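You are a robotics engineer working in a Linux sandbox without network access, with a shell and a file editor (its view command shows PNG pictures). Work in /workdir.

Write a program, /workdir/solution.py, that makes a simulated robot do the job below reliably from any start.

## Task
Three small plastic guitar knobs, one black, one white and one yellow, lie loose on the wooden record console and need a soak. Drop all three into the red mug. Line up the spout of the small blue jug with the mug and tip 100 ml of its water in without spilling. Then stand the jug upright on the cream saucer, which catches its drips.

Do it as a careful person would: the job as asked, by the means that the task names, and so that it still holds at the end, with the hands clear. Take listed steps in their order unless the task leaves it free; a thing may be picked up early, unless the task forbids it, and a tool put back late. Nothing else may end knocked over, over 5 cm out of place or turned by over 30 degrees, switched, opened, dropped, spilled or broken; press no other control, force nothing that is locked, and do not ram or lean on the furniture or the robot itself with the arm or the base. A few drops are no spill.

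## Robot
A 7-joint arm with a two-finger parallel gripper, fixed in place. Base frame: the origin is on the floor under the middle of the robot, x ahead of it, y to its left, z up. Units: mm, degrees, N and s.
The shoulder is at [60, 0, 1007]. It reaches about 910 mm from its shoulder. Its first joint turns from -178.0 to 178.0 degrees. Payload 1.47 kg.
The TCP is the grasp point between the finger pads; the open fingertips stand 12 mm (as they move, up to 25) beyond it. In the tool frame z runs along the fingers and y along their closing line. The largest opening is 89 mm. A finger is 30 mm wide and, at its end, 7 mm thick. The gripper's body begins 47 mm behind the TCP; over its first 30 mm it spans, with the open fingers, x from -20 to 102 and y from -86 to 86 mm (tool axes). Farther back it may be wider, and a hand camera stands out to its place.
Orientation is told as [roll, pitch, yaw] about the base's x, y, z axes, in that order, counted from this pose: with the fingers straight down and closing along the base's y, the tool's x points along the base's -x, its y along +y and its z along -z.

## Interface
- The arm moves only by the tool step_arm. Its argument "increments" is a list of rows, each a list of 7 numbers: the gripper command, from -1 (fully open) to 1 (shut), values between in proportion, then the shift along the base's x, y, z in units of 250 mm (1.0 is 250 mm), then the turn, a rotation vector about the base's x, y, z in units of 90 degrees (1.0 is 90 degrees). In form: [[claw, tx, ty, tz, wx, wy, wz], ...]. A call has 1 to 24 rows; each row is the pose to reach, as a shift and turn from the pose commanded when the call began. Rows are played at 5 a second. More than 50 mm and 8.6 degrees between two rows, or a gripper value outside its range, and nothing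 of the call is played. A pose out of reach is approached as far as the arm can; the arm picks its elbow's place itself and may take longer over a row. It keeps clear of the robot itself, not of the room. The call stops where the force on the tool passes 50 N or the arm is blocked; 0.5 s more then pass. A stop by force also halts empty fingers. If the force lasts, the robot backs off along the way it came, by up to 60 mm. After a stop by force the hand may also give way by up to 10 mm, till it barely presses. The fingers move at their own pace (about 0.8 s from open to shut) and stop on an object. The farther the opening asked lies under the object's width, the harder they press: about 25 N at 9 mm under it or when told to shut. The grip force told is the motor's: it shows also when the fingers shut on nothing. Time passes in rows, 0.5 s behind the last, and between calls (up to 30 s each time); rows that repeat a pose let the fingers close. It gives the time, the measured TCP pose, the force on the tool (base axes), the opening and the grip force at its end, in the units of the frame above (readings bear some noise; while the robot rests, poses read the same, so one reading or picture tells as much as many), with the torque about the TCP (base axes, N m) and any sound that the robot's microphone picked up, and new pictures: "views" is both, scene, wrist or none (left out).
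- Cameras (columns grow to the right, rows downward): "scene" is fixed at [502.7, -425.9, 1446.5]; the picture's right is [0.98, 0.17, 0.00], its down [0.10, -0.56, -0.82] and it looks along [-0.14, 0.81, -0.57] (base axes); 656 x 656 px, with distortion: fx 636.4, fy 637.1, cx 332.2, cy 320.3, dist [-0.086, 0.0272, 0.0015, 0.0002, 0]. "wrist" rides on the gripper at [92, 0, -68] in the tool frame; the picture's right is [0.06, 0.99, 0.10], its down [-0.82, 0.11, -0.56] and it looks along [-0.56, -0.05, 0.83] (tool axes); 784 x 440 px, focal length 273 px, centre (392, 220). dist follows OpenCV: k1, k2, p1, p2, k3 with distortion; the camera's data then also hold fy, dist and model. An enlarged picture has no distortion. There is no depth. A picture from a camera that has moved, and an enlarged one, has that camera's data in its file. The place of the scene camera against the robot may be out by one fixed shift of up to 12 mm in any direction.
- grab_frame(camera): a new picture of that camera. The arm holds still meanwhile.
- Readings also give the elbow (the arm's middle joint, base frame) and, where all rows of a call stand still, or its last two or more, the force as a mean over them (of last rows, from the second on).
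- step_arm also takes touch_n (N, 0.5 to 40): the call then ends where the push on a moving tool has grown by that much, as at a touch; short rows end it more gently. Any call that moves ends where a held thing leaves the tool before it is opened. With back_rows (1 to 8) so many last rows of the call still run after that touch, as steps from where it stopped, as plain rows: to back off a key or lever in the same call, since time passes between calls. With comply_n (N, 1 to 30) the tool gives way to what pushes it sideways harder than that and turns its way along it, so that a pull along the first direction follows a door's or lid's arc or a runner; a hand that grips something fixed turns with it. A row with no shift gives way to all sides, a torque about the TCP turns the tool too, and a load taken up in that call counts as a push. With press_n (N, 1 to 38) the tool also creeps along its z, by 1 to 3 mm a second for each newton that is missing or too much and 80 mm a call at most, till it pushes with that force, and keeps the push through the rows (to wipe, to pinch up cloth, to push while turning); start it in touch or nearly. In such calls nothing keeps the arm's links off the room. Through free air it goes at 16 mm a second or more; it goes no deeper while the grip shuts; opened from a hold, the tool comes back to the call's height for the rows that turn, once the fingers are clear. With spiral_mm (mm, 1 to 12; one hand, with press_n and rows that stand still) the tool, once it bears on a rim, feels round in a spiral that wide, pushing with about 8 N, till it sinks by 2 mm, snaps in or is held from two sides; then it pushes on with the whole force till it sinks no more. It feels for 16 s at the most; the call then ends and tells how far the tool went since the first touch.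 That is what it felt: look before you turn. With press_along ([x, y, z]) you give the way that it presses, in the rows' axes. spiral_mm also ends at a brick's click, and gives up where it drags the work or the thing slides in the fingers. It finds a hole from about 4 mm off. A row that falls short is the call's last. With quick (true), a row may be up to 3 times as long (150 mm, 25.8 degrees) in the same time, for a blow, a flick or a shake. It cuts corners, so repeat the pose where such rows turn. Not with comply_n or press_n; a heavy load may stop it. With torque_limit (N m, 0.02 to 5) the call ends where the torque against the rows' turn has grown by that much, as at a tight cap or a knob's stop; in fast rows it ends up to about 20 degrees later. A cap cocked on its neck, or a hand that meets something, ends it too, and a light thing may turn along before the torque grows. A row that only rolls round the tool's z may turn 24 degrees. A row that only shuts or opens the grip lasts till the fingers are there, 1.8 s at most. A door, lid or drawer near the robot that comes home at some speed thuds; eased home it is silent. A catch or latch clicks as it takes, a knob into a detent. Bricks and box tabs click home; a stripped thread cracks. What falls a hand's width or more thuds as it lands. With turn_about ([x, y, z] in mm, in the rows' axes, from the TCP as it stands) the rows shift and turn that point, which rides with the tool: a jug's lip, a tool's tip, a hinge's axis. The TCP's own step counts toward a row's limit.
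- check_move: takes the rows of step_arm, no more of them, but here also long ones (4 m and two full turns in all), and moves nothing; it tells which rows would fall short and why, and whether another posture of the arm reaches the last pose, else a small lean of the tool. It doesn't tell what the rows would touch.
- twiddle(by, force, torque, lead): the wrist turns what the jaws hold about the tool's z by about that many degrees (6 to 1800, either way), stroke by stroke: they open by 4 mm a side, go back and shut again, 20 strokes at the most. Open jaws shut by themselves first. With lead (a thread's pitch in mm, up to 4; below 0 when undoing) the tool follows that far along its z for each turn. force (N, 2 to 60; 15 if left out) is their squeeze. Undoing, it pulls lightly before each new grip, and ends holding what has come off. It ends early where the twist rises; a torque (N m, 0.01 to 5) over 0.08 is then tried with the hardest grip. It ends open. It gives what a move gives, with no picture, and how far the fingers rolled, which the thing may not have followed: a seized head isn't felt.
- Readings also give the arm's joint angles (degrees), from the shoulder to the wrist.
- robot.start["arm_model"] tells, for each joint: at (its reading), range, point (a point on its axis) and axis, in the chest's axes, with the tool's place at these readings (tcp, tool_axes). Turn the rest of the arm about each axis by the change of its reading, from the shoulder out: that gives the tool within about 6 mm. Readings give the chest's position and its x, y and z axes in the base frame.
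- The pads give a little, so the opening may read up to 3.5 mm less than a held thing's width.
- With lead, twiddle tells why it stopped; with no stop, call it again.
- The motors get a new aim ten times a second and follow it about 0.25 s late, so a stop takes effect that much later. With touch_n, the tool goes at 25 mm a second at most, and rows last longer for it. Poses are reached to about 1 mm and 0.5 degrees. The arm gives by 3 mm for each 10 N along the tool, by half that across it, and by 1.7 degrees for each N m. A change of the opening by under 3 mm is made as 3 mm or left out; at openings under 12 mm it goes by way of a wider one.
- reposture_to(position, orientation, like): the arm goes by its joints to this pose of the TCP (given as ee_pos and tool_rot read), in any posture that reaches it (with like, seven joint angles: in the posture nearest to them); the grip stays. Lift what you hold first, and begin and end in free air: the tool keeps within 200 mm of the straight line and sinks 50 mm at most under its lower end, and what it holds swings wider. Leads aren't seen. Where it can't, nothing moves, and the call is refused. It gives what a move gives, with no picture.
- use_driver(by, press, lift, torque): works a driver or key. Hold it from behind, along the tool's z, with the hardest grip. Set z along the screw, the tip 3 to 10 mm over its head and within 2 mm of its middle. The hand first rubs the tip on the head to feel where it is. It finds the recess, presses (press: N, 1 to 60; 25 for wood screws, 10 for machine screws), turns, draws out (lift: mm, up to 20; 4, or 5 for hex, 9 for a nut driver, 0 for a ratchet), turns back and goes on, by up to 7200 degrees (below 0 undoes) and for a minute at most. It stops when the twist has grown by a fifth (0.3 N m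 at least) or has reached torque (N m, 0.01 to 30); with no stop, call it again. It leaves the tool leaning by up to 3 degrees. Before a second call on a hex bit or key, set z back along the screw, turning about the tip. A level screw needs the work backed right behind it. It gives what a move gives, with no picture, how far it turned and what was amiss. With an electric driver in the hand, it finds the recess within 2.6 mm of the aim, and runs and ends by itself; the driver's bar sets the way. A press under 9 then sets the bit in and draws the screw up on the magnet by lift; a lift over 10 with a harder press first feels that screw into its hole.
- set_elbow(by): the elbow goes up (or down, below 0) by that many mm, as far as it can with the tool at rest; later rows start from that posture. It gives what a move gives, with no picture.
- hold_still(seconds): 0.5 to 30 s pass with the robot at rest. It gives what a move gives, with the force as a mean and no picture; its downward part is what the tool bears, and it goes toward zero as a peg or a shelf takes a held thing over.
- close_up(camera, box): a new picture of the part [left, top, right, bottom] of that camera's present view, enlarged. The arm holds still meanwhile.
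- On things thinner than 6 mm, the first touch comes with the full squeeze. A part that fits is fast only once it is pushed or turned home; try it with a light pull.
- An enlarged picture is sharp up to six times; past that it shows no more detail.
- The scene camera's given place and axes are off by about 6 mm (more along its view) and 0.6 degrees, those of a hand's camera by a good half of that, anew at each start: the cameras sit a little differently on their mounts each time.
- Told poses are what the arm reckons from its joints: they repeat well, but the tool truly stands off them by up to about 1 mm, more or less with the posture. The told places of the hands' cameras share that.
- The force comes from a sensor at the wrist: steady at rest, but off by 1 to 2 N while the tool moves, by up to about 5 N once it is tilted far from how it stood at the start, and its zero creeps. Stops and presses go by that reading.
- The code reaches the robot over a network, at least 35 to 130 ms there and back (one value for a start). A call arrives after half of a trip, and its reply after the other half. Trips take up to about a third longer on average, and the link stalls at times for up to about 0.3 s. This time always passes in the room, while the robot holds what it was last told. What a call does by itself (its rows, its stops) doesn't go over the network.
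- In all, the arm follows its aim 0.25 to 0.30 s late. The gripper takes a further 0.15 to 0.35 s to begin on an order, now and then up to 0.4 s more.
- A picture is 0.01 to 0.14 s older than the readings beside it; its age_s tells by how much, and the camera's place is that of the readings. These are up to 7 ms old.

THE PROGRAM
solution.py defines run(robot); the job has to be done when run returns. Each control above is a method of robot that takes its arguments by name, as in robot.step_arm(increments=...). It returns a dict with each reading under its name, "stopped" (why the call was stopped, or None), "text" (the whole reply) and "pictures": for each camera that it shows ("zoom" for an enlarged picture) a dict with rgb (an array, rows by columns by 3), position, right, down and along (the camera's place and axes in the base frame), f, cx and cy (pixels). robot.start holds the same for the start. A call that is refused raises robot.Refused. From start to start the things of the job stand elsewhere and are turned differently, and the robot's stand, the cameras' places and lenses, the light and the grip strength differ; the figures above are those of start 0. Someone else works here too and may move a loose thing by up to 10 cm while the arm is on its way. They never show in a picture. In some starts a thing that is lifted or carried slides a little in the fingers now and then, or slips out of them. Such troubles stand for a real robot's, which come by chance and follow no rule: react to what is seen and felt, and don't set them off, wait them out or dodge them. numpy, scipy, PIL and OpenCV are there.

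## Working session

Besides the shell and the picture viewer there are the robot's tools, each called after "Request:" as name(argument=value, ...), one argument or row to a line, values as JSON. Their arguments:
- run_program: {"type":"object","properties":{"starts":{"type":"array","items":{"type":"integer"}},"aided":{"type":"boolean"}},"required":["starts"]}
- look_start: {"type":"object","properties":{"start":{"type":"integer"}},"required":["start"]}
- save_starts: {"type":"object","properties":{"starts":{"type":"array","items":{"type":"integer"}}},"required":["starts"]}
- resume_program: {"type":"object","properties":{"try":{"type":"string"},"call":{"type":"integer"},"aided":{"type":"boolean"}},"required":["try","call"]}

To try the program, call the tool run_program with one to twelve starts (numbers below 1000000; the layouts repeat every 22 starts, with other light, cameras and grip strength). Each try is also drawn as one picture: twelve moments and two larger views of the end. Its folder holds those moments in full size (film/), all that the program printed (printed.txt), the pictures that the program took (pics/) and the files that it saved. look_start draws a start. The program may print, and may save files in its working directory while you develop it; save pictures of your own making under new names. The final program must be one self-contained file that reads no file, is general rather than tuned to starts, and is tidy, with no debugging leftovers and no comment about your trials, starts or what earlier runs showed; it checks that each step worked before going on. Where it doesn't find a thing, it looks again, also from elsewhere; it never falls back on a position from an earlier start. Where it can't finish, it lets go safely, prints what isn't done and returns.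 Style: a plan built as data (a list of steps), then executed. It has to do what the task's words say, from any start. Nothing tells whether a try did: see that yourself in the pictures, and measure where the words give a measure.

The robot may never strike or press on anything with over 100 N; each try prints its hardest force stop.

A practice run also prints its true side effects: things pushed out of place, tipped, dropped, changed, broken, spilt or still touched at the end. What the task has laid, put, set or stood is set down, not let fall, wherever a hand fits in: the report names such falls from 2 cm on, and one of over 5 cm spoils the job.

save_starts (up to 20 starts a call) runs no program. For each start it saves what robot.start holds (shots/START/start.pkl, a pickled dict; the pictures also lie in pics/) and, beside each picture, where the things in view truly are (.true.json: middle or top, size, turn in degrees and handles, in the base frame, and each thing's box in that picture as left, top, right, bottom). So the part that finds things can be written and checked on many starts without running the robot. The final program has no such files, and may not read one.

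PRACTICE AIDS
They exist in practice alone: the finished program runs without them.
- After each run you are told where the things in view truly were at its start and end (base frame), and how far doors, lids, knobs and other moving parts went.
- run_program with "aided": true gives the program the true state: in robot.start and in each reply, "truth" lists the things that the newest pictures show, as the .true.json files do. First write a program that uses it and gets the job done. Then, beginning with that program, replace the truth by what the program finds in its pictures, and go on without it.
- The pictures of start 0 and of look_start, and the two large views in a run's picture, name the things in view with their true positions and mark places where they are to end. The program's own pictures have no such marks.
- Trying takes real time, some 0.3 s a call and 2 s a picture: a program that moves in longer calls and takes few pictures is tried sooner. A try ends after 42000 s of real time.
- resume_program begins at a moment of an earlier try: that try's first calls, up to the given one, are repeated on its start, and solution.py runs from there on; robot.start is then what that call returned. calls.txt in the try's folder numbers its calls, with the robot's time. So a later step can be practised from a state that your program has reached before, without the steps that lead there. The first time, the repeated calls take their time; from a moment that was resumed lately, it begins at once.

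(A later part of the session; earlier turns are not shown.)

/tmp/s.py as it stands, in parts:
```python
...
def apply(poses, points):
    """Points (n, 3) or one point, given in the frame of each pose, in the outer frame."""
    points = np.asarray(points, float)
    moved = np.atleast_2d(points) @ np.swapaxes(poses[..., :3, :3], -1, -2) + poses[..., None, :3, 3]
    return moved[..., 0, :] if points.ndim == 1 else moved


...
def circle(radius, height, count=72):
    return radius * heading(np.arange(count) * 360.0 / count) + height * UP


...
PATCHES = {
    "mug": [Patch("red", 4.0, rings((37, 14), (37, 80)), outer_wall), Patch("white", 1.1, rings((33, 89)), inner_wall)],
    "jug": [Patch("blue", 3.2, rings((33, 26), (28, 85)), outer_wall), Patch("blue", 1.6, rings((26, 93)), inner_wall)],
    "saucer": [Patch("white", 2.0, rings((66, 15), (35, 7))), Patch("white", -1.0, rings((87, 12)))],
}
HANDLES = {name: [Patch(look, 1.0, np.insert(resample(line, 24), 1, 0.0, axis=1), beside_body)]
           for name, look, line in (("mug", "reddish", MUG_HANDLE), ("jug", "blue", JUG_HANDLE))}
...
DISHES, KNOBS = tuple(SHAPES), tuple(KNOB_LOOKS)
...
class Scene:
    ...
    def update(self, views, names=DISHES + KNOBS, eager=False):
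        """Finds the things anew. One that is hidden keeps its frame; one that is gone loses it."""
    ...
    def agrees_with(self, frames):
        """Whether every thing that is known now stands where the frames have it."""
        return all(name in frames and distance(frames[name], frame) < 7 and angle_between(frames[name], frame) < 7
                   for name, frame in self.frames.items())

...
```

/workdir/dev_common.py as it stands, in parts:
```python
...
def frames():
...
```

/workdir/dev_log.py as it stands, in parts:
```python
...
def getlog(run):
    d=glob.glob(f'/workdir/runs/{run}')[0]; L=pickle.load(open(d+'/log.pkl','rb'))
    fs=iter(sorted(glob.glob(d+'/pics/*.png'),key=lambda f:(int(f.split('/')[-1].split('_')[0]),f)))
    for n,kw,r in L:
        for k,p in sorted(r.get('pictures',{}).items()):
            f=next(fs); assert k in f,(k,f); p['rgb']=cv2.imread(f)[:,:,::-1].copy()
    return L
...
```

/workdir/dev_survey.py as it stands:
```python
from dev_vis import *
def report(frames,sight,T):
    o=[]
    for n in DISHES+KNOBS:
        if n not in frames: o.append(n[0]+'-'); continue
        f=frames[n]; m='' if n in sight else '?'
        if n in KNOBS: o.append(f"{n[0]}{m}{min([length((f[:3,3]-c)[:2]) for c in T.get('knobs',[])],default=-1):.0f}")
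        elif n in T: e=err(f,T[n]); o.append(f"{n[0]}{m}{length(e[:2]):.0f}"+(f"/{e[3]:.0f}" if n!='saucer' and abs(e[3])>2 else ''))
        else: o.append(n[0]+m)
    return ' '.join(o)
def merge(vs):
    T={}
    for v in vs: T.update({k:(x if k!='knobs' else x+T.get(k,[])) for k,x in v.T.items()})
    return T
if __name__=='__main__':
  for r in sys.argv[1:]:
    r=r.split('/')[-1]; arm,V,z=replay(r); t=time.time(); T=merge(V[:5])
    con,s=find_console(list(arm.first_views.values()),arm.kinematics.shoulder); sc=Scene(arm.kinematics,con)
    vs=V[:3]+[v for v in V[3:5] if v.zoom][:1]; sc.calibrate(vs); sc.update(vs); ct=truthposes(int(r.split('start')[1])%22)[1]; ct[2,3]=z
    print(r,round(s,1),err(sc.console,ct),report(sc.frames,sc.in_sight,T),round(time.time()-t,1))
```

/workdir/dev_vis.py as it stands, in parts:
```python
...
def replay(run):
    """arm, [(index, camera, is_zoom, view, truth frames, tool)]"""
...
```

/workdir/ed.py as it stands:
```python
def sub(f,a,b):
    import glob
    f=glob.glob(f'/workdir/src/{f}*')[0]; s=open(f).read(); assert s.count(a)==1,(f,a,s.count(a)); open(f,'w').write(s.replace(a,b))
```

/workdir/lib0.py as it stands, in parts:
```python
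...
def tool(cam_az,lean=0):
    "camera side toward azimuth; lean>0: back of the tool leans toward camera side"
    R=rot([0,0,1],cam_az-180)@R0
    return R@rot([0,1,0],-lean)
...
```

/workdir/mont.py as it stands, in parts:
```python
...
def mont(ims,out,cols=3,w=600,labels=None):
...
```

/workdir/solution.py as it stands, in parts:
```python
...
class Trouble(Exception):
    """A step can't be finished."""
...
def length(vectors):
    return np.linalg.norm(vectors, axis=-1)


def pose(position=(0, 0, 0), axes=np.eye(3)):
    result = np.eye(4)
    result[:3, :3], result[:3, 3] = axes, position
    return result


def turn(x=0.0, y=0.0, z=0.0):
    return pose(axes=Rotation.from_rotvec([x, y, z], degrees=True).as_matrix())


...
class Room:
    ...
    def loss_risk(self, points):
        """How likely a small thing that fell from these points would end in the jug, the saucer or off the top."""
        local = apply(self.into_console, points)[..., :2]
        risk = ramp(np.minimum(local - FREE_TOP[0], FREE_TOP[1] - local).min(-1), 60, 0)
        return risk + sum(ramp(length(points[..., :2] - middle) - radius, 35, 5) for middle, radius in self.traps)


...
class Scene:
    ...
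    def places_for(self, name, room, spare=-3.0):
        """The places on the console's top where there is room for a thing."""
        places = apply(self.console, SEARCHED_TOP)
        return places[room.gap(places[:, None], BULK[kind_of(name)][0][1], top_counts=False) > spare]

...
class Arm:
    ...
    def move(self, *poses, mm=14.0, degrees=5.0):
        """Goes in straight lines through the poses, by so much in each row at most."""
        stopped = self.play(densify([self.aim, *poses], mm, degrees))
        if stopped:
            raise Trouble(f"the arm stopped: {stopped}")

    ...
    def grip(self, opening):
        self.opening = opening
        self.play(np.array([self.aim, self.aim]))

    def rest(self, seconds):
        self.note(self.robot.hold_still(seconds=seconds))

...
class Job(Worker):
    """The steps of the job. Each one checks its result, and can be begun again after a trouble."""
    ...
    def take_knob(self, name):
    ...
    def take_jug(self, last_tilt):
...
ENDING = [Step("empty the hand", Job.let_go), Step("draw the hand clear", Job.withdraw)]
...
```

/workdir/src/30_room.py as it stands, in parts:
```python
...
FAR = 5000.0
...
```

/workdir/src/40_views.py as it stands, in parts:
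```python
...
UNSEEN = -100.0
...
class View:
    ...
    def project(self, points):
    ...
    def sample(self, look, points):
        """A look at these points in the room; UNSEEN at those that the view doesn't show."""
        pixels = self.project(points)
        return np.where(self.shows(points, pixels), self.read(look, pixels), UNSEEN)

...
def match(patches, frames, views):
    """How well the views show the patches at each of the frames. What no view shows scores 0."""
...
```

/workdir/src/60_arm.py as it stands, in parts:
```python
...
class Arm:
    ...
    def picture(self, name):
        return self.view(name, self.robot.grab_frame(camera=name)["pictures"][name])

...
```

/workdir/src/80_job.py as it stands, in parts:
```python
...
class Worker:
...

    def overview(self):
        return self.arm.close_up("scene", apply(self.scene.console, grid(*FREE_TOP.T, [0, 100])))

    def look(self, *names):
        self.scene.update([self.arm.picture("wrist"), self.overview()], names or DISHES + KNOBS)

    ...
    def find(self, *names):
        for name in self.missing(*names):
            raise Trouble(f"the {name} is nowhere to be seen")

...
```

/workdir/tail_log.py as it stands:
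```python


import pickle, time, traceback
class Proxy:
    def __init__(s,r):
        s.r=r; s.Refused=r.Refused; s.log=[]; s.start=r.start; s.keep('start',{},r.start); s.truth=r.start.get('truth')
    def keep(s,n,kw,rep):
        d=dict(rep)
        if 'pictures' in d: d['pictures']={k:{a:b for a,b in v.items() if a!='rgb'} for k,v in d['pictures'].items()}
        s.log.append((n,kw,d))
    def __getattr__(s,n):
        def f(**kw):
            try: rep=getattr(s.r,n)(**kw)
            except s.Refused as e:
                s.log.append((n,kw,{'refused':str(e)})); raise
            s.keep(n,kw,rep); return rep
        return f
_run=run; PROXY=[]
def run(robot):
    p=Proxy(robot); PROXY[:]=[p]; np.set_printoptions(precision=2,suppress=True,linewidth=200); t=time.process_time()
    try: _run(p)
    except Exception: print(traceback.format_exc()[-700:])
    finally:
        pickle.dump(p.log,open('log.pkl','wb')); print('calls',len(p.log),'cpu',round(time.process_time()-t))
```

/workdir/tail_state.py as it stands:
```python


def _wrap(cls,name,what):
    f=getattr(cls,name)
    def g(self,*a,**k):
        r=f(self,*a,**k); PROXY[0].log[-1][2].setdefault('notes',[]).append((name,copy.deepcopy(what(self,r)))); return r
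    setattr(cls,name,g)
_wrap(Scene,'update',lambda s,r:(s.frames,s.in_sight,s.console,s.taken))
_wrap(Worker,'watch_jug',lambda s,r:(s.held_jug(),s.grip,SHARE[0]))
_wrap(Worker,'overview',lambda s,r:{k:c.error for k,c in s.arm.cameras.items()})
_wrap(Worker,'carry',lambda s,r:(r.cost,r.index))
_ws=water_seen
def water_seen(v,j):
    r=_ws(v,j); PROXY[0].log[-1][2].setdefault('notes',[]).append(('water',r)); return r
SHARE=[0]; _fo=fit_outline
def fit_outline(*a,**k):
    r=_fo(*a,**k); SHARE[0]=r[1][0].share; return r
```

View /workdir/v/m.jpg

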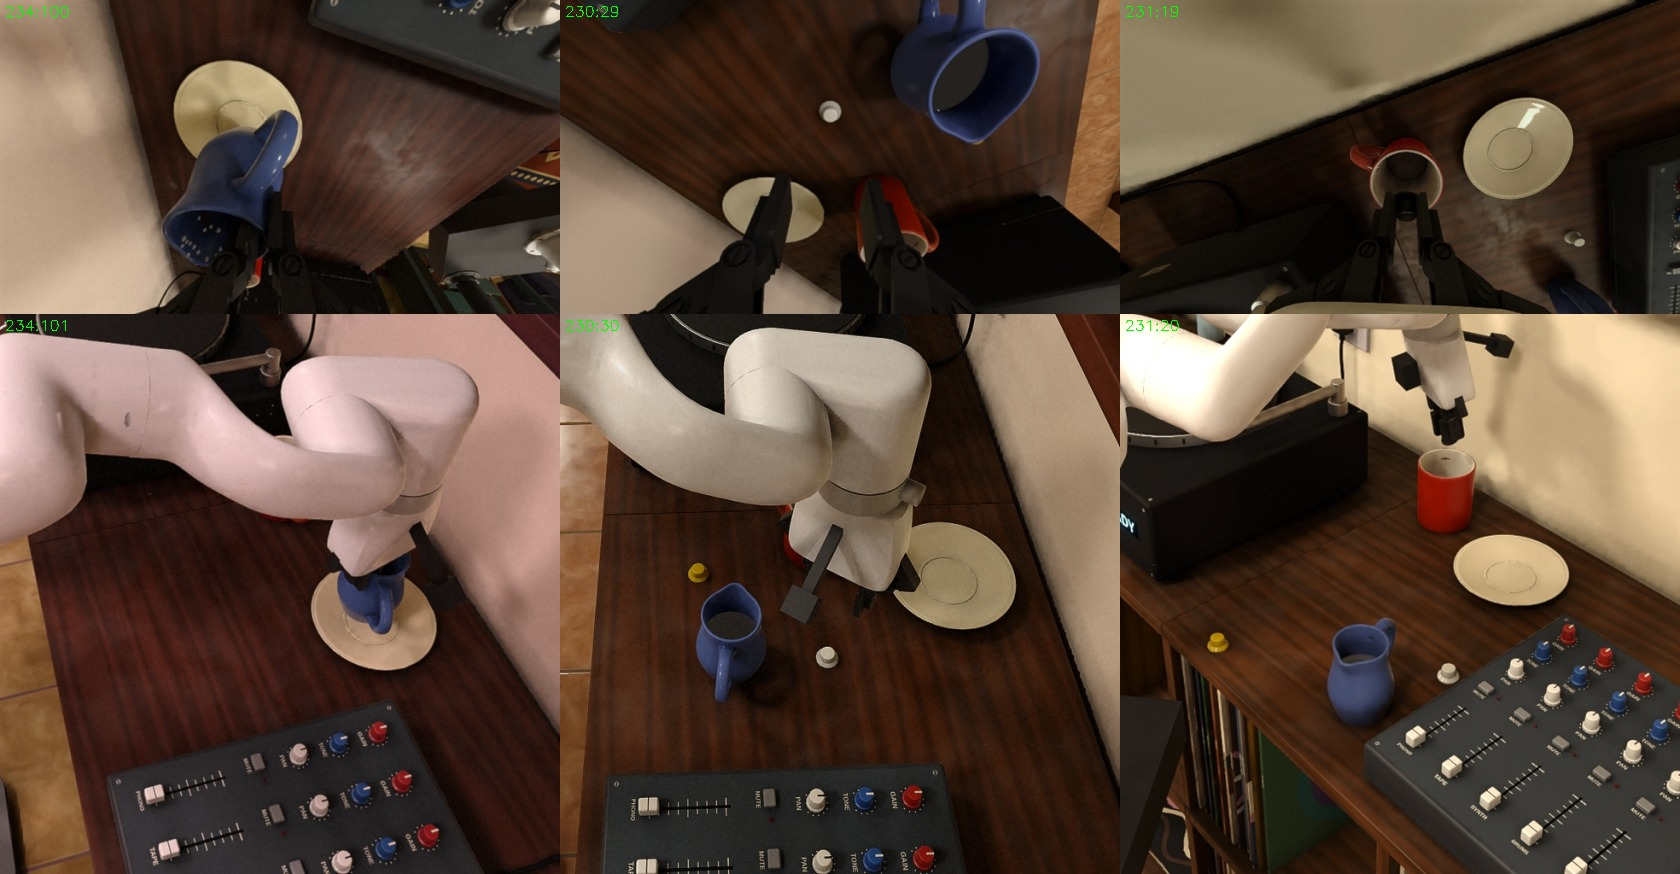

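```bash
cd /workdir && cat > t12.py <<'EOF'
from dev_survey import *
ims=[];lab=[]
for run,idx in (('031_start234',[100,101]),('031_start230',[29,30])):
    arm,V,z=replay(run); L=getlog(run)
    for n,kw,r in L:
        for k,x in r.get('notes',[]):
            if k=='overview':
                for c in x: arm.cameras[c].error=x[c]
    mug=merge(V[:5])['mug']
    for v in [v for v in V if v.i in idx]:
        im=(255*(np.clip(v.rgb,0,255)/255)**.6).astype(np.uint8)[:,:,::-1].copy(); m=cv2.resize(np.uint8(v.depths<FAR),im.shape[1::-1],interpolation=cv2.INTER_NEAREST)
        cv2.drawContours(im,cv2.findContours(m,cv2.RETR_LIST,cv2.CHAIN_APPROX_NONE)[0],-1,(0,255,0),1)
        for p in PATCHES['mug']+HANDLES['mug']:
            P=apply(mug,p.points); ok=(v.sample(p.look,P)>UNSEEN)&p.counts(p.points,apply(np.linalg.inv(mug),v.eye)-p.points)
            for q in v.project(P[ok]): cv2.circle(im,tuple(np.rint(q).astype(int).tolist()),2,(255,255,0),-1)
        ims.append(im); lab.append(f"{v.i} {match(PATCHES['mug'],mug[None],[v])[0]:.2f}")
mont.mont(ims[::2]+ims[1::2],'/workdir/v/m.jpg',2,700,lab[::2]+lab[1::2])
EOF
python t12.py
```

```text
(no output)
```

View /workdir/v/m.jpg

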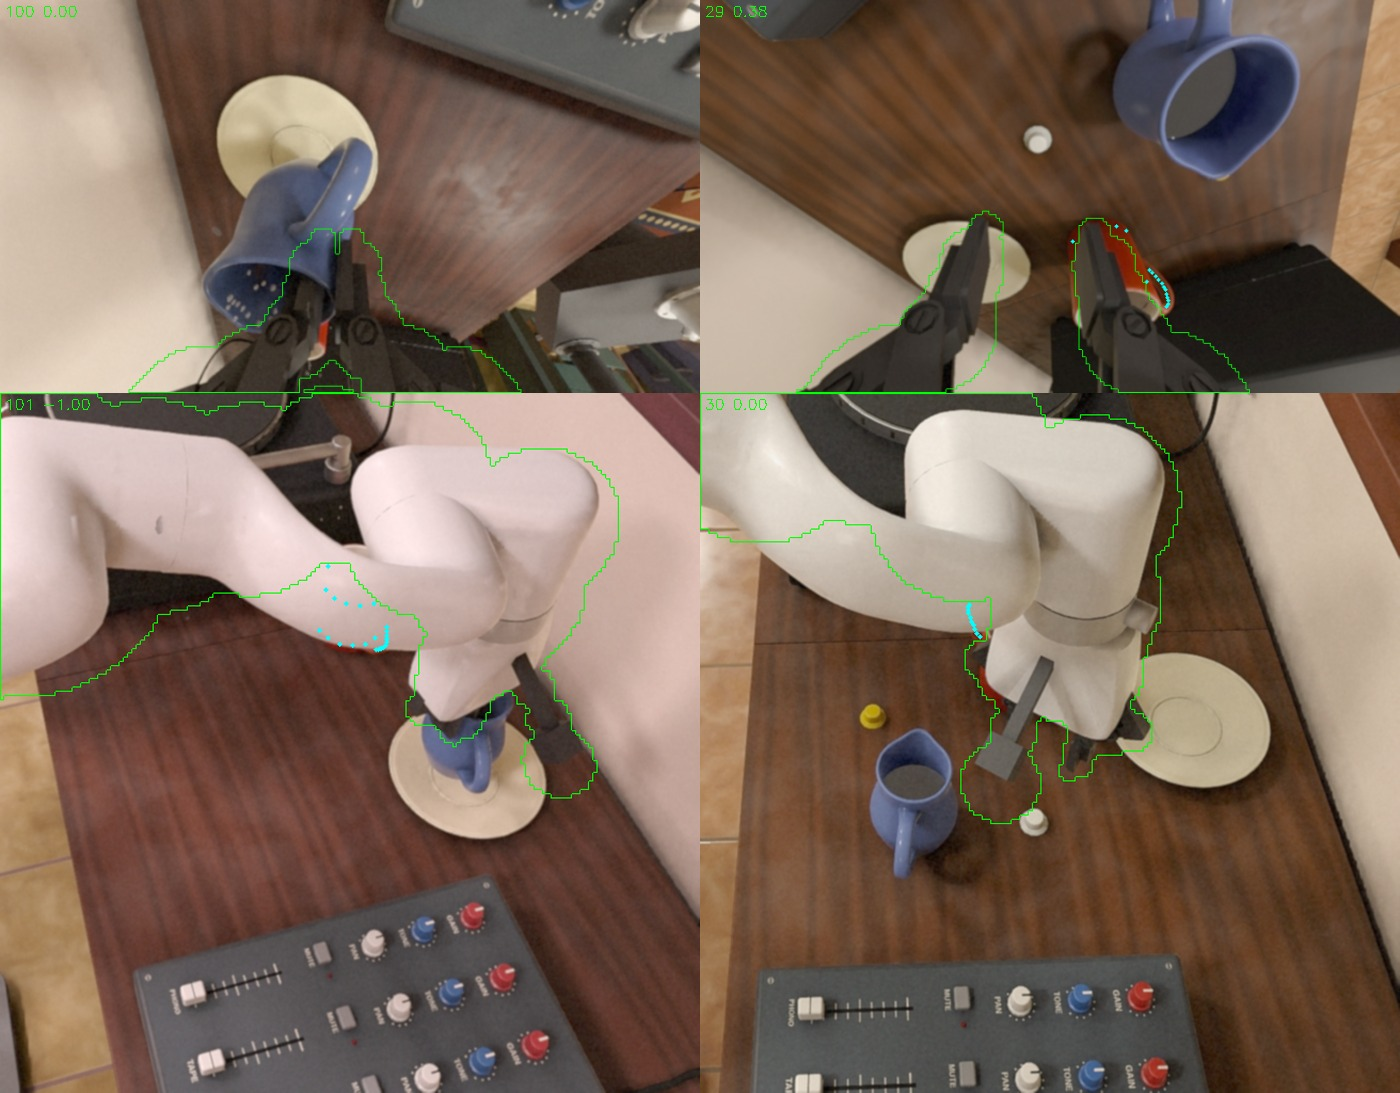

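```bash
cd /workdir && python - <<'EOF'
from ed import sub
sub('20','ARM_RADII = np.array([56, 56, 58, 62, 66, 100, 110])\n','''# Balls that cover the forearm: how far each lies back from the wrist and along the wrist's axis, and its radius.
FOREARM = np.array([(0, 5, 54), (0, -60, 56), (60, -70, 52), (115, -50, 52), (165, -15, 56), (220, 0, 62)], float)
ARM_RADII = np.append(FOREARM[:, 2], [90, 110])
''')
sub('20','''        elbow, wrist, forearm, across = points[..., 3, :], points[..., 5, :], axes[..., 4, :], axes[..., 5, :]
        return np.stack([wrist, wrist + 50 * across, wrist + 45 * across - 60 * forearm,
                         wrist + 15 * across - 125 * forearm, wrist - 190 * forearm,
                         (wrist - 190 * forearm + elbow) / 2, elbow], -2)
''','''        elbow, wrist = points[..., [3], :], points[..., [5], :]
        forearm = wrist - FOREARM[:, [0]] * axes[..., [4], :] + FOREARM[:, [1]] * axes[..., [5], :]
        return np.concatenate([forearm, (forearm[..., [-1], :] + elbow) / 2, elbow], -2)
''')
EOF
cat > t12.py <<'EOF'
from dev_survey import *
ims=[];lab=[]
for run,idx in (('031_start234',[101,20]),('031_start230',[30]),('031_start231',[20]),('031_start228',[11]),('031_start233',[11]),('031_start232',[11]),('031_start229',[11]),('031_start226',[11])):
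    arm,V,z=replay(run); L=getlog(run)
    for n,kw,r in L:
        for k,x in r.get('notes',[]):
            if k=='overview':
                for c in x: arm.cameras[c].error=x[c]
    for v in [min([v for v in V if v.name=='scene'],key=lambda v:abs(v.i-i)) for i in idx]:
        im=(255*(np.clip(v.rgb,0,255)/255)**.8).astype(np.uint8)[:,:,::-1].copy(); m=cv2.resize(np.uint8(v.depths<FAR),im.shape[1::-1],interpolation=cv2.INTER_NEAREST)
        cv2.drawContours(im,cv2.findContours(m,cv2.RETR_LIST,cv2.CHAIN_APPROX_NONE)[0],-1,(0,255,0),2)
        ims.append(im[:440]); lab.append(f"{run[-3:]} {v.i}")
mont.mont(ims,'/workdir/v/m.jpg',3,480,lab)
EOF
python t12.py
```

```text
(no output)
```

View /workdir/v/m.jpg

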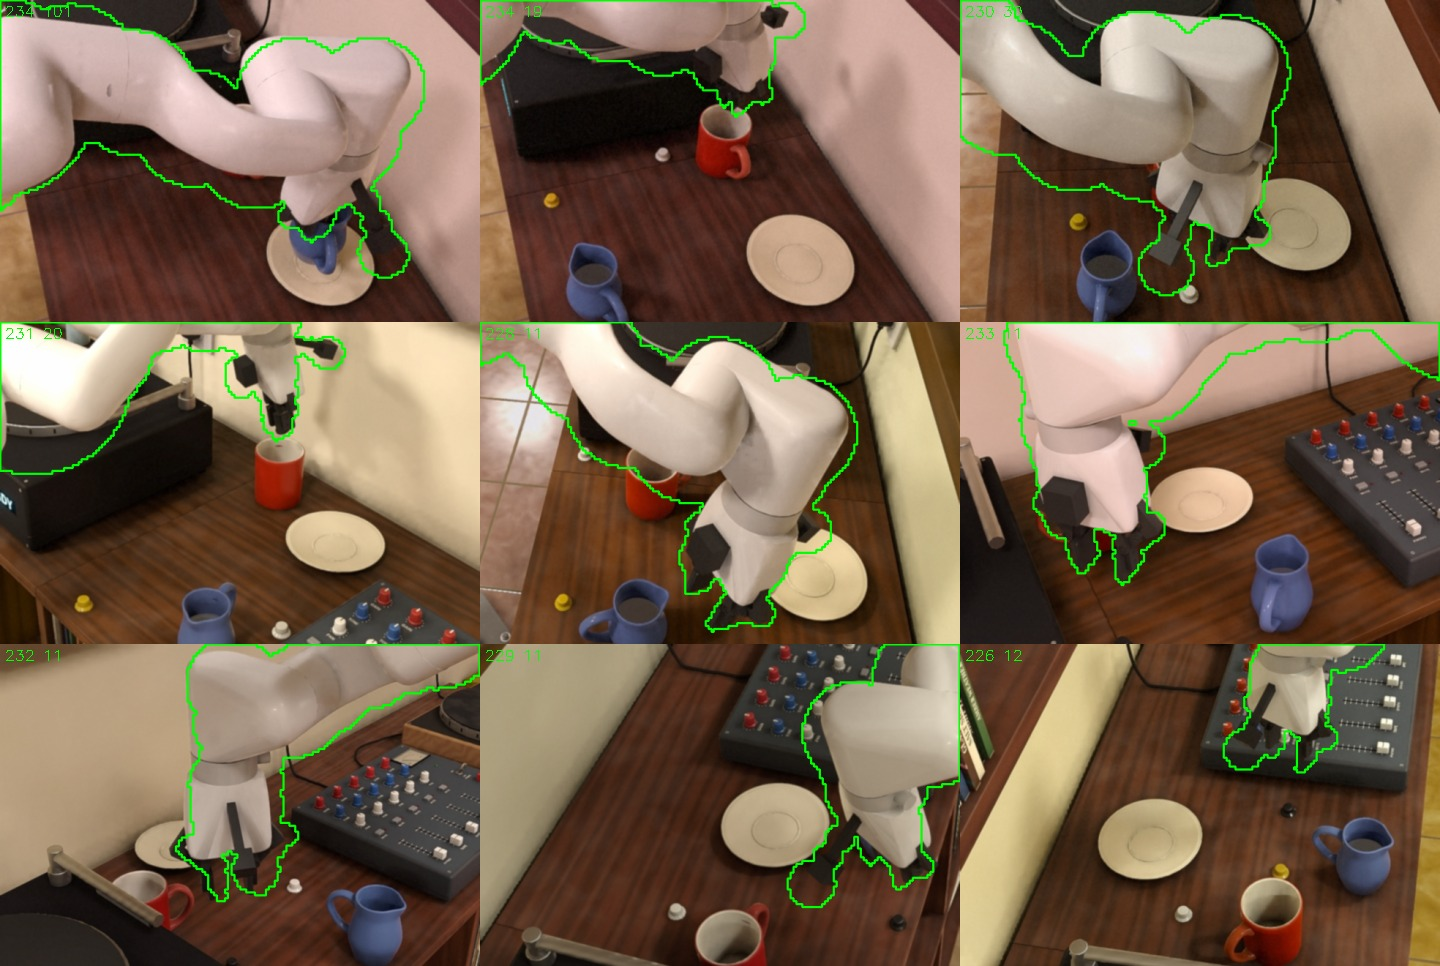

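```bash
cd /workdir && python - <<'EOF'
from ed import sub
sub('20','[(0, 5, 54), (0, -60, 56), (60, -70, 52), (115, -50, 52), (165, -15, 56), (220, 0, 62)]','[(0, 8, 56), (0, -46, 55), (60, -56, 51), (115, -40, 52), (165, -8, 56), (220, 0, 64)]')
sub('30','apply(mount, (0, 0, -16))','apply(mount, (0, 0, -20))')
sub('55','''    def update(self, views, names=DISHES + KNOBS, eager=False):
        """Finds the things anew. One that is hidden keeps its frame; one that is gone loses it."""
''','''    def update(self, views, names=DISHES + KNOBS, doubted=(), eager=False):
        """Finds the things anew. One that isn't found keeps its frame, unless it is doubted and its place is empty."""
''')
sub('55','''            if frame is not None:
                self.frames[name] = frame
''','''            if frame is None and name not in doubted:
                frame = last
            if frame is not None:
                self.frames[name] = frame
''')
sub('80','''    def look(self, *names):
        self.scene.update([self.arm.picture("wrist"), self.overview()], names or DISHES + KNOBS)
''','''    def look(self, *doubted):
        self.scene.update([self.arm.picture("wrist"), self.overview()], doubted=doubted)
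''')
sub('80','''            self.find(name, *DISHES)
            planned = dict(scene.frames)
            option = go(planned[name])
            self.look()
            if {name, *DISHES} <= set(scene.frames) | scene.taken and scene.agrees_with(planned):
''','''            self.find(name, *DISHES)
            planned = dict(scene.frames)
            option = go(planned[name])
            self.look(name)
            if name in scene.frames and scene.agrees_with(planned):
''')
sub('80','''                self.look()
                continue
''','''                self.look("jug")
                continue
''')
sub('80','''        self.look()
        self.find("jug", "saucer")
''','''        self.look("jug")
        self.find("jug", "saucer")
''')
EOF
python dev_run.py 031_start229 8 24 | cut -c1-200;  python dev_run.py 031_start232 98 112 | cut -c1-200; python dev_run.py 030_start225 94 112 | cut -c1-200
```

```text
runs/031_start229

8 step_a 2 19.2 [344.8, 453.3, 981.6] [4.0, 14.0, -41.5] 42.0 [-0.1, 0.1, 0.2] 
9 repost 0 21.0 [255.7, 251.6, 918.1] [0.2, -12.0, -75.0] 42.0 [-0.4, 0.2, 0.2] 11:m1,j1,s1,b2,w0,y0 
12 step_a 10 24.7 [254.6, 253.6, 822.6] [0.0, -12.1, -74.9] 42.0 [-0.5, 0.1, 0.6] 
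13 step_a 11 27.4 [254.7, 254.1, 788.7] [0.1, -12.1, -74.9] 42.0 [-0.7, -0.5, 2.0] stopped in row 11: the force on the tool changed by as much  
14 step_a 1 28.2 [254.6, 254.0, 791.9] [0.1, -12.0, -74.9] 42.0 [-0.4, 0.4, 0.2] 
15 step_a 2 29.9 [254.7, 254.1, 792.0] [0.1, -12.0, -74.9] 0.0 [-0.4, 0.3, 0.3] 
16 hold_s 0 31.4 [254.7, 254.1, 792.0] [0.1, -12.0, -74.9] 0.0 [-0.4, 0.4, 0.5] 
17 step_a 12 34.5 [254.8, 253.9, 902.2] [0.1, -12.0, -74.9] 0.0 [-0.4, 0.0, 0.3] 19:m1,j1,s2,b1,w0,y0 
20 step_a 2 37.3 [254.9, 253.8, 902.3] [-0.2, -11.7, -74.9] 41.6 [-0.2, 0.3, 0.2] 
21 repost 0 39.1 [301.2, 311.0, 918.4] [-0.1, -0.3, -45.0] 41.6 [-0.2, 0.1, 0.8] 23:m1,j1,s1,b2,w0,y2
runs/031_start232
98:H0.6/0 e2 s0.63 98:carry[  1.9 105. ] 100:m1,s1 
101 step_a 5 166.8 [552.9, 536.0, 881.3] [-1.2, -11.1, 21.7] 10.0 [0.0, -0.2, -3.3] 
102 step_a 12 169.6 [557.2, 540.4, 864.5] [-1.3, -11.1, 21.7] 10.0 [0.2, -0.2, -2.1] stopped in row 11: the force on the tool changed by as much  104:s1 
105 step_a 2 171.6 [557.0, 540.6, 864.5] [-1.3, -11.1, 21.7] 31.4 [0.0, 0.0, -0.1] 
106 step_a 11 174.4 [549.3, 538.8, 931.4] [-1.3, -11.1, 21.8] 31.4 [0.2, 0.0, -0.3] 108:m1,j6,s1 
109 step_a 2 177.0 [549.5, 538.6, 931.4] [-1.3, -11.1, 21.7] 88.8 [0.0, -0.1, -0.4] 
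110 repost 0 178.7 [568.4, 491.0, 931.3] [14.1, 6.2, -43.3] 88.8 [-0.2, 0.2, 0.0] 111:water39.2
runs/030_start225
94:H77.2/77 e3 s0.58 
95 step_a 17 145.0 [444.5, -411.1, 948.6] [17.9, 20.7, 115.6] 8.4 [0.0, -0.1, -2.9] 
96 step_a 3 146.2 [432.5, -398.8, 986.2] [18.0, 20.5, 115.6] 8.4 [0.0, -0.3, -3.1] 
97 step_a 22 151.3 [481.6, -494.1, 950.9] [5.8, 0.3, 46.8] 8.4 [0.0, -0.5, -2.6] 
98 step_a 22 156.3 [531.7, -587.9, 914.7] [-6.9, -20.0, -17.5] 8.4 [0.2, -0.4, -2.6] 99:H16.3/16 e3 s0.61 99:carry[ 2.9 95. ] 101:m2,s2 
102 step_a 6 158.8 [539.2, -596.2, 892.0] [-8.1, -11.7, -18.4] 8.4 [0.3, -0.4, -2.8] 
103 step_a 12 161.4 [544.6, -601.9, 876.5] [-8.0, -11.7, -18.4] 8.4 [0.1, -0.2, -2.1] stopped in row 10: the force on the tool changed by as much  105:s3 
106 step_a 2 163.3 [544.6, -601.9, 876.6] [-8.0, -11.7, -18.4] 32.0 [0.2, -0.6, 0.0] 
107 step_a 11 166.2 [538.8, -594.4, 943.5] [-8.1, -11.7, -18.4] 32.0 [0.1, -0.5, -0.1] 109:m2,j4,s3 
110 step_a 2 168.9 [538.8, -594.2, 943.7] [-8.0, -11.7, -18.4] 88.8 [0.0, -0.5, -0.1] 
111 repost 0 171.3 [522.9, -585.5, 935.3] [-19.8, 12.6, 59.5] 88.8 [0.0, -0.7, 0.2]
```

```bash
cd /workdir && cat > tail_fumble.py <<'EOF'


_take=Job.take_knob; _count={}; _rng=np.random.default_rng(5)
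def _take2(self,name):
    _take(self,name); _count[name]=_count.get(name,0)+1; arm=self.arm
    print(name[0],'w',arm.width,end='; ')
    if _count[name]<=2:
        room=self.scene.room(); P=self.scene.places_for(name,room,spare=45); P=P[(room.loss_risk(P)==0)&(apply(room.into_console,P)[:,0]>40)]
        p=P[length(P-arm.tool[:3,3]).argmin()].copy(); p[2]=arm.tool[2,3]
        t=pose(p,arm.tool[:3,:3]); t2=t@turn(x=_rng.choice([-14,14]),y=_rng.uniform(-8,8))
        arm.move(t2); arm.grip(30.); arm.rest(2); arm.move(t); arm.grip(0.)
        r=arm.robot.grab_frame(camera='wrist'); print([(k.get('tilt'),round(k['centre'][2]-room.console[2,3])) for k in r['truth'] if k['name']=='guitar knob' and length((np.array(k['centre'])-p)[:2])<90],end=' ')
        raise Trouble('F')
Job.take_knob=_take2
PLAN=[s._replace(words=s.words[9:10],tries=9) for s in PLAN[:4]]
EOF
cat src/*.py tail_fumble.py tail_state.py tail_log.py > solution.py
```

```text
(no output)
```

Request:
run_program(
  starts=[235,236,237],
  aided=true,
)

```text
start 235: the program ran to its end; ended at 259 s after 180 calls; force stops 0; side effects: none; picture: runs/032_start235/film.png
truly, at the start (base frame, mm): guitar knob middle [382.0, 155.0, 777.0], turned 104.0 degrees; mug middle [446.0, 406.0, 817.0], turned 99.0 degrees; guitar knob middle [276.0, 289.0, 777.0], turned 36.0 degrees; guitar knob middle [403.0, 277.0, 777.0], turned 138.0 degrees; milk jug middle [566.0, 232.0, 820.0], turned 130.0 degrees; saucer middle [642.0, 456.0, 780.0], turned 159.0 degrees; record washer felt lips middle [356.0, 519.0, 932.0], slid to -0.0 (shut 0.0, open 4.0); record washer suction arm middle [400.0, 555.0, 939.0], turned to 0.0 degrees (shut 0.0, open 50.0); record washer platter middle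 [230.0, 655.0, 912.0], turned to -0.0 degrees (shut 0.0, open 360.0); record washer vacuum switch middle [88.0, 512.0, 836.0], turned to -0.0 degrees (shut 0.0, open 50.0); record washer middle [243.0, 640.0, 876.0], turned -50.0 degrees
truly, at the end (base frame, mm): guitar knob middle [444.0, 379.0, 786.0], turned -38.0 degrees; mug middle [446.0, 406.0, 817.0], turned 99.0 degrees; guitar knob middle [433.0, 401.0, 784.0], turned -31.0 degrees; guitar knob middle [458.0, 405.0, 784.0], turned -141.0 degrees; milk jug middle [566.0, 232.0, 820.0], turned 130.0 degrees; saucer middle [642.0, 456.0, 780.0], turned 159.0 degrees; record washer felt lips middle [356.0, 519.0, 932.0], slid to -0.0 (shut 0.0, open 4.0); record washer suction arm middle [400.0, 555.0, 939.0], turned to 0.0 degrees (shut 0.0, open 50.0); mixer phono fader middle [540.0, 48.0, 833.0], slid to 0.0 (shut 0.0, open 70.0); mixer phono mute button middle [622.0, 122.0, 828.0], slid to -0.0 (shut 0.0, open 3.0); mixer phono pan knob middle [657.0, 145.0, 835.0], turned to 135.0 degrees (shut 0.0, open 270.0); mixer phono tone knob middle [691.0, 173.0, 835.0], turned to 135.0 degrees (shut 0.0, open 270.0); mixer tape mute button middle [655.0, 82.0, 828.0], slid to -0.0 (shut 0.0, open 3.0); mixer tape fader middle [573.0, 8.0, 833.0], slid to 0.0 (shut 0.0, open 70.0); mixer phono gain knob middle [725.0, 201.0, 835.0], turned to 135.0 degrees (shut 0.0, open 270.0); mixer tape pan knob middle [690.0, 105.0, 835.0], turned to 135.0 degrees (shut 0.0, open 270.0)
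truly, parts that move: record washer felt lips slides from 0 (shut) to 4 (open) mm: -0 at the start, -0 to -0 on the way, -0 at the end; record washer suction arm turns from 0 (shut) to 50 (open) degrees: 0 at the start, 0 to 0 on the way, 0 at the end; record washer platter turns from 0 (shut) to 360 (open) degrees: -0 at the start, -0 to -0 on the way, -0 at the end; record washer vacuum switch turns from 0 (shut) to 50 (open) degrees: -0 at the start, -0 to -0 on the way, -0 at the end; mixer phono mute button slides from 0 (shut) to 3 (open) mm: -0 at the start, -0 to -0 on the way, -0 at the end; mixer phono fader slides from 0 (shut) to 70 (open) mm: 0 at the start, 0 to 0 on the way, 0 at the end; mixer phono pan knob turns from 0 (shut) to 270 (open) degrees: 135 at the start, 135 to 135 on the way, 135 at the end; mixer phono tone knob turns from 0 (shut) to 270 (open) degrees: 135 at the start, 135 to 135 on the way, 135 at the end
b w 16.8; [(0, 5), (0, 5)] Trying to b: F.
b w 17.2; [(109, 7), (0, 5)] Trying to b: F.
b w 14.8; w w 17.6; [(180, 5)] Trying to w: F.
w w 23.2; [(180, 5)] Trying to w: F.
w w 24.4; y w 17.6; [(180, 5)] Trying to y: F.
y w 23.6; [(0, 5)] Trying to y: F.
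y w 17.2; calls 181 cpu 20

start 236: the program ran to its end; ended at 274 s after 180 calls; force stops 0; side effects: none; picture: runs/032_start236/film.png
truly, at the start (base frame, mm): guitar knob middle [548.0, 283.0, 765.0], turned 127.0 degrees; mug middle [638.0, 342.0, 806.0], turned 172.0 degrees; guitar knob middle [518.0, 399.0, 765.0], turned 110.0 degrees; guitar knob middle [355.0, 243.0, 765.0], turned -69.0 degrees; milk jug middle [530.0, 107.0, 808.0], turned -168.0 degrees; saucer middle [715.0, 177.0, 768.0], turned 164.0 degrees; record washer vacuum switch middle [320.0, 635.0, 824.0], turned to -0.0 degrees (shut 0.0, open 50.0); record washer felt lips middle [534.0, 473.0, 921.0], slid to -0.0 (shut 0.0, open 4.0)
truly, at the end (base frame, mm): mug middle [638.0, 342.0, 806.0], turned 172.0 degrees; guitar knob middle [663.0, 325.0, 775.0], turned 160.0 degrees; milk jug middle [530.0, 107.0, 808.0], turned -168.0 degrees; saucer middle [715.0, 177.0, 768.0], turned 164.0 degrees; record washer felt lips middle [534.0, 473.0, 921.0], slid to -0.0 (shut 0.0, open 4.0); record washer suction arm middle [591.0, 474.0, 927.0], turned to 0.0 degrees (shut 0.0, open 50.0); mixer phono fader middle [384.0, -9.0, 821.0], slid to 0.0 (shut 0.0, open 70.0); mixer phono mute button middle [494.0, -2.0, 816.0], slid to -0.0 (shut 0.0, open 3.0); mixer phono pan knob middle [536.0, -7.0, 823.0], turned to 135.0 degrees (shut 0.0, open 270.0); mixer phono tone knob middle [580.0, -6.0, 823.0], turned to 135.0 degrees (shut 0.0, open 270.0); mixer tape fader middle [385.0, -61.0, 821.0], slid to 0.0 (shut 0.0, open 70.0); mixer tape mute button middle [495.0, -54.0, 816.0], slid to -0.0 (shut 0.0, open 3.0); mixer phono gain knob middle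 [624.0, -5.0, 823.0], turned to 135.0 degrees (shut 0.0, open 270.0); mixer tape pan knob middle [537.0, -59.0, 823.0], turned to 135.0 degrees (shut 0.0, open 270.0); mixer tape tone knob middle [581.0, -58.0, 823.0], turned to 135.0 degrees (shut 0.0, open 270.0); mixer tape gain knob middle [625.0, -57.0, 823.0], turned to 135.0 degrees (shut 0.0, open 270.0)
truly, parts that move: record washer vacuum switch turns from 0 (shut) to 50 (open) degrees: -0 at the start, -0 to -0 on the way, -0 at the end; record washer felt lips slides from 0 (shut) to 4 (open) mm: -0 at the start, -0 to -0 on the way, -0 at the end; record washer suction arm turns from 0 (shut) to 50 (open) degrees: 0 at the start, 0 to 0 on the way, 0 at the end; mixer phono fader slides from 0 (shut) to 70 (open) mm: 0 at the start, 0 to 0 on the way, 0 at the end; mixer phono mute button slides from 0 (shut) to 3 (open) mm: -0 at the start, -0 to -0 on the way, -0 at the end; mixer phono pan knob turns from 0 (shut) to 270 (open) degrees: 135 at the start, 135 to 135 on the way, 135 at the end; mixer phono tone knob turns from 0 (shut) to 270 (open) degrees: 135 at the start, 135 to 135 on the way, 135 at the end; mixer tape fader slides from 0 (shut) to 70 (open) mm: 0 at the start, 0 to 0 on the way, 0 at the end
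b w 18.7; [(0, 6)] Trying to b: F.
b w 18.4; [(0, 6)] Trying to b: F.
b w 18.4; w w 18.4; [(0, 6)] Trying to w: F.
w w 18.4; [(0, 6)] Trying to w: F.
w w 18.4; y w 18.7; [(0, 6)] Trying to y: F.
y w 18.4; [(0, 6)] Trying to y: F.
y w 18.4; calls 181 cpu 20

start 237: the program ran to its end; ended at 279 s after 179 calls; force stops 0; side effects: none; picture: runs/032_start237/film.png
truly, at the start (base frame, mm): guitar knob middle [490.0, 276.0, 760.0], turned -49.0 degrees; mug middle [341.0, 440.0, 801.0], turned -123.0 degrees; guitar knob middle [454.0, 471.0, 760.0], turned -146.0 degrees; guitar knob middle [199.0, 342.0, 760.0], turned -99.0 degrees; milk jug middle [390.0, 336.0, 804.0], turned -19.0 degrees; saucer middle [636.0, 440.0, 764.0], turned 140.0 degrees; mixer phono fader middle [456.0, 94.0, 817.0], slid to 0.0 (shut 0.0, open 70.0); mixer tape fader middle [490.0, 55.0, 817.0], slid to 0.0 (shut 0.0, open 70.0); mixer synth fader middle [525.0, 17.0, 817.0], slid to 0.0 (shut 0.0, open 70.0); mixer drums fader middle [559.0, -22.0, 817.0], slid to 0.0 (shut 0.0, open 70.0); mixer mic fader middle [594.0, -61.0, 817.0], slid to 0.0 (shut 0.0, open 70.0); mixer tape mute button middle [569.0, 132.0, 812.0], slid to -0.0 (shut 0.0, open 3.0); mixer phono mute button middle [535.0, 171.0, 812.0], slid to -0.0 (shut 0.0, open 3.0); mixer synth mute button middle [604.0, 93.0, 812.0], slid to -0.0 (shut 0.0, open 3.0); mixer drums mute button middle [638.0, 54.0, 812.0], slid to -0.0 (shut 0.0, open 3.0); mixer phono pan knob middle [570.0, 195.0, 819.0], turned to 135.0 degrees (shut 0.0, open 270.0)
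truly, at the end (base frame, mm): guitar knob middle [338.0, 452.0, 767.0], turned -66.0 degrees; mug middle [341.0, 440.0, 801.0], turned -123.0 degrees; guitar knob middle [359.0, 472.0, 767.0], turned -80.0 degrees; guitar knob middle [367.0, 442.0, 770.0], turned 53.0 degrees; milk jug middle [390.0, 336.0, 804.0], turned -19.0 degrees; saucer middle [636.0, 440.0, 764.0], turned 140.0 degrees; record washer felt lips middle [256.0, 559.0, 916.0], slid to -0.0 (shut 0.0, open 4.0); record washer suction arm middle [299.0, 596.0, 923.0], turned to 0.0 degrees (shut 0.0, open 50.0); mixer phono mute button middle [535.0, 171.0, 812.0], slid to -0.0 (shut 0.0, open 3.0); mixer phono fader middle [456.0, 94.0, 817.0], slid to 0.0 (shut 0.0, open 70.0); mixer phono pan knob middle [570.0, 195.0, 819.0], turned to 135.0 degrees (shut 0.0, open 270.0); mixer phono tone knob middle [602.0, 224.0, 819.0], turned to 135.0 degrees (shut 0.0, open 270.0); mixer tape mute button middle [569.0, 132.0, 812.0], slid to -0.0 (shut 0.0, open 3.0); mixer phono gain knob middle [635.0, 254.0, 819.0], turned to 135.0 degrees (shut 0.0, open 270.0); mixer tape fader middle [490.0, 55.0, 817.0], slid to 0.0 (shut 0.0, open 70.0); mixer tape pan knob middle [604.0, 156.0, 819.0], turned to 135.0 degrees (shut 0.0, open 270.0)
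truly, parts that move: mixer phono fader slides from 0 (shut) to 70 (open) mm: 0 at the start, 0 to 0 on the way, 0 at the end; mixer tape fader slides from 0 (shut) to 70 (open) mm: 0 at the start, 0 to 0 on the way, 0 at the end; mixer synth fader slides from 0 (shut) to 70 (open) mm: 0 at the start, 0 to 0 on the way, 0 at the end; mixer drums fader slides from 0 (shut) to 70 (open) mm: 0 at the start, 0 to 0 on the way, 0 at the end; mixer mic fader slides from 0 (shut) to 70 (open) mm: 0 at the start, 0 to 0 on the way, 0 at the end; mixer tape mute button slides from 0 (shut) to 3 (open) mm: -0 at the start, -0 to -0 on the way, -0 at the end; mixer phono mute button slides from 0 (shut) to 3 (open) mm: -0 at the start, -0 to -0 on the way, -0 at the end; mixer synth mute button slides from 0 (shut) to 3 (open) mm: -0 at the start, -0 to -0 on the way, -0 at the end
b w 17.8; [(0, 5)] Trying to b: F.
b w 17.8; [(180, 5)] Trying to b: F.
b w 25.2; w w 17.8; [(0, 5)] Trying to w: F.
w w 17.8; [(0, 5)] Trying to w: F.
w w 17.8; y w 17.8; [(0, 5)] Trying to y: F.
y w 17.0; [(180, 5)] Trying to y: F.
y w 24.4; calls 180 cpu 20
```

```bash
cd /workdir && cat > tail_giveup.py <<'EOF'


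def run(robot):
    job=Job(robot); A=job.attempt
    print(A(PLAN[0]))
    job.take_knob('white knob'); print([A(s) for s in ENDING],job.held)
    job.take_jug(75); print([A(s) for s in ENDING],job.held)
    job.look(); job.take_jug(75); job.scene.frames.pop('saucer'); print(A(PLAN[-2]),A(PLAN[-2]),[A(s) for s in ENDING])
EOF
cat src/*.py tail_giveup.py tail_state.py tail_log.py > solution.py
```

```text
(no output)
```

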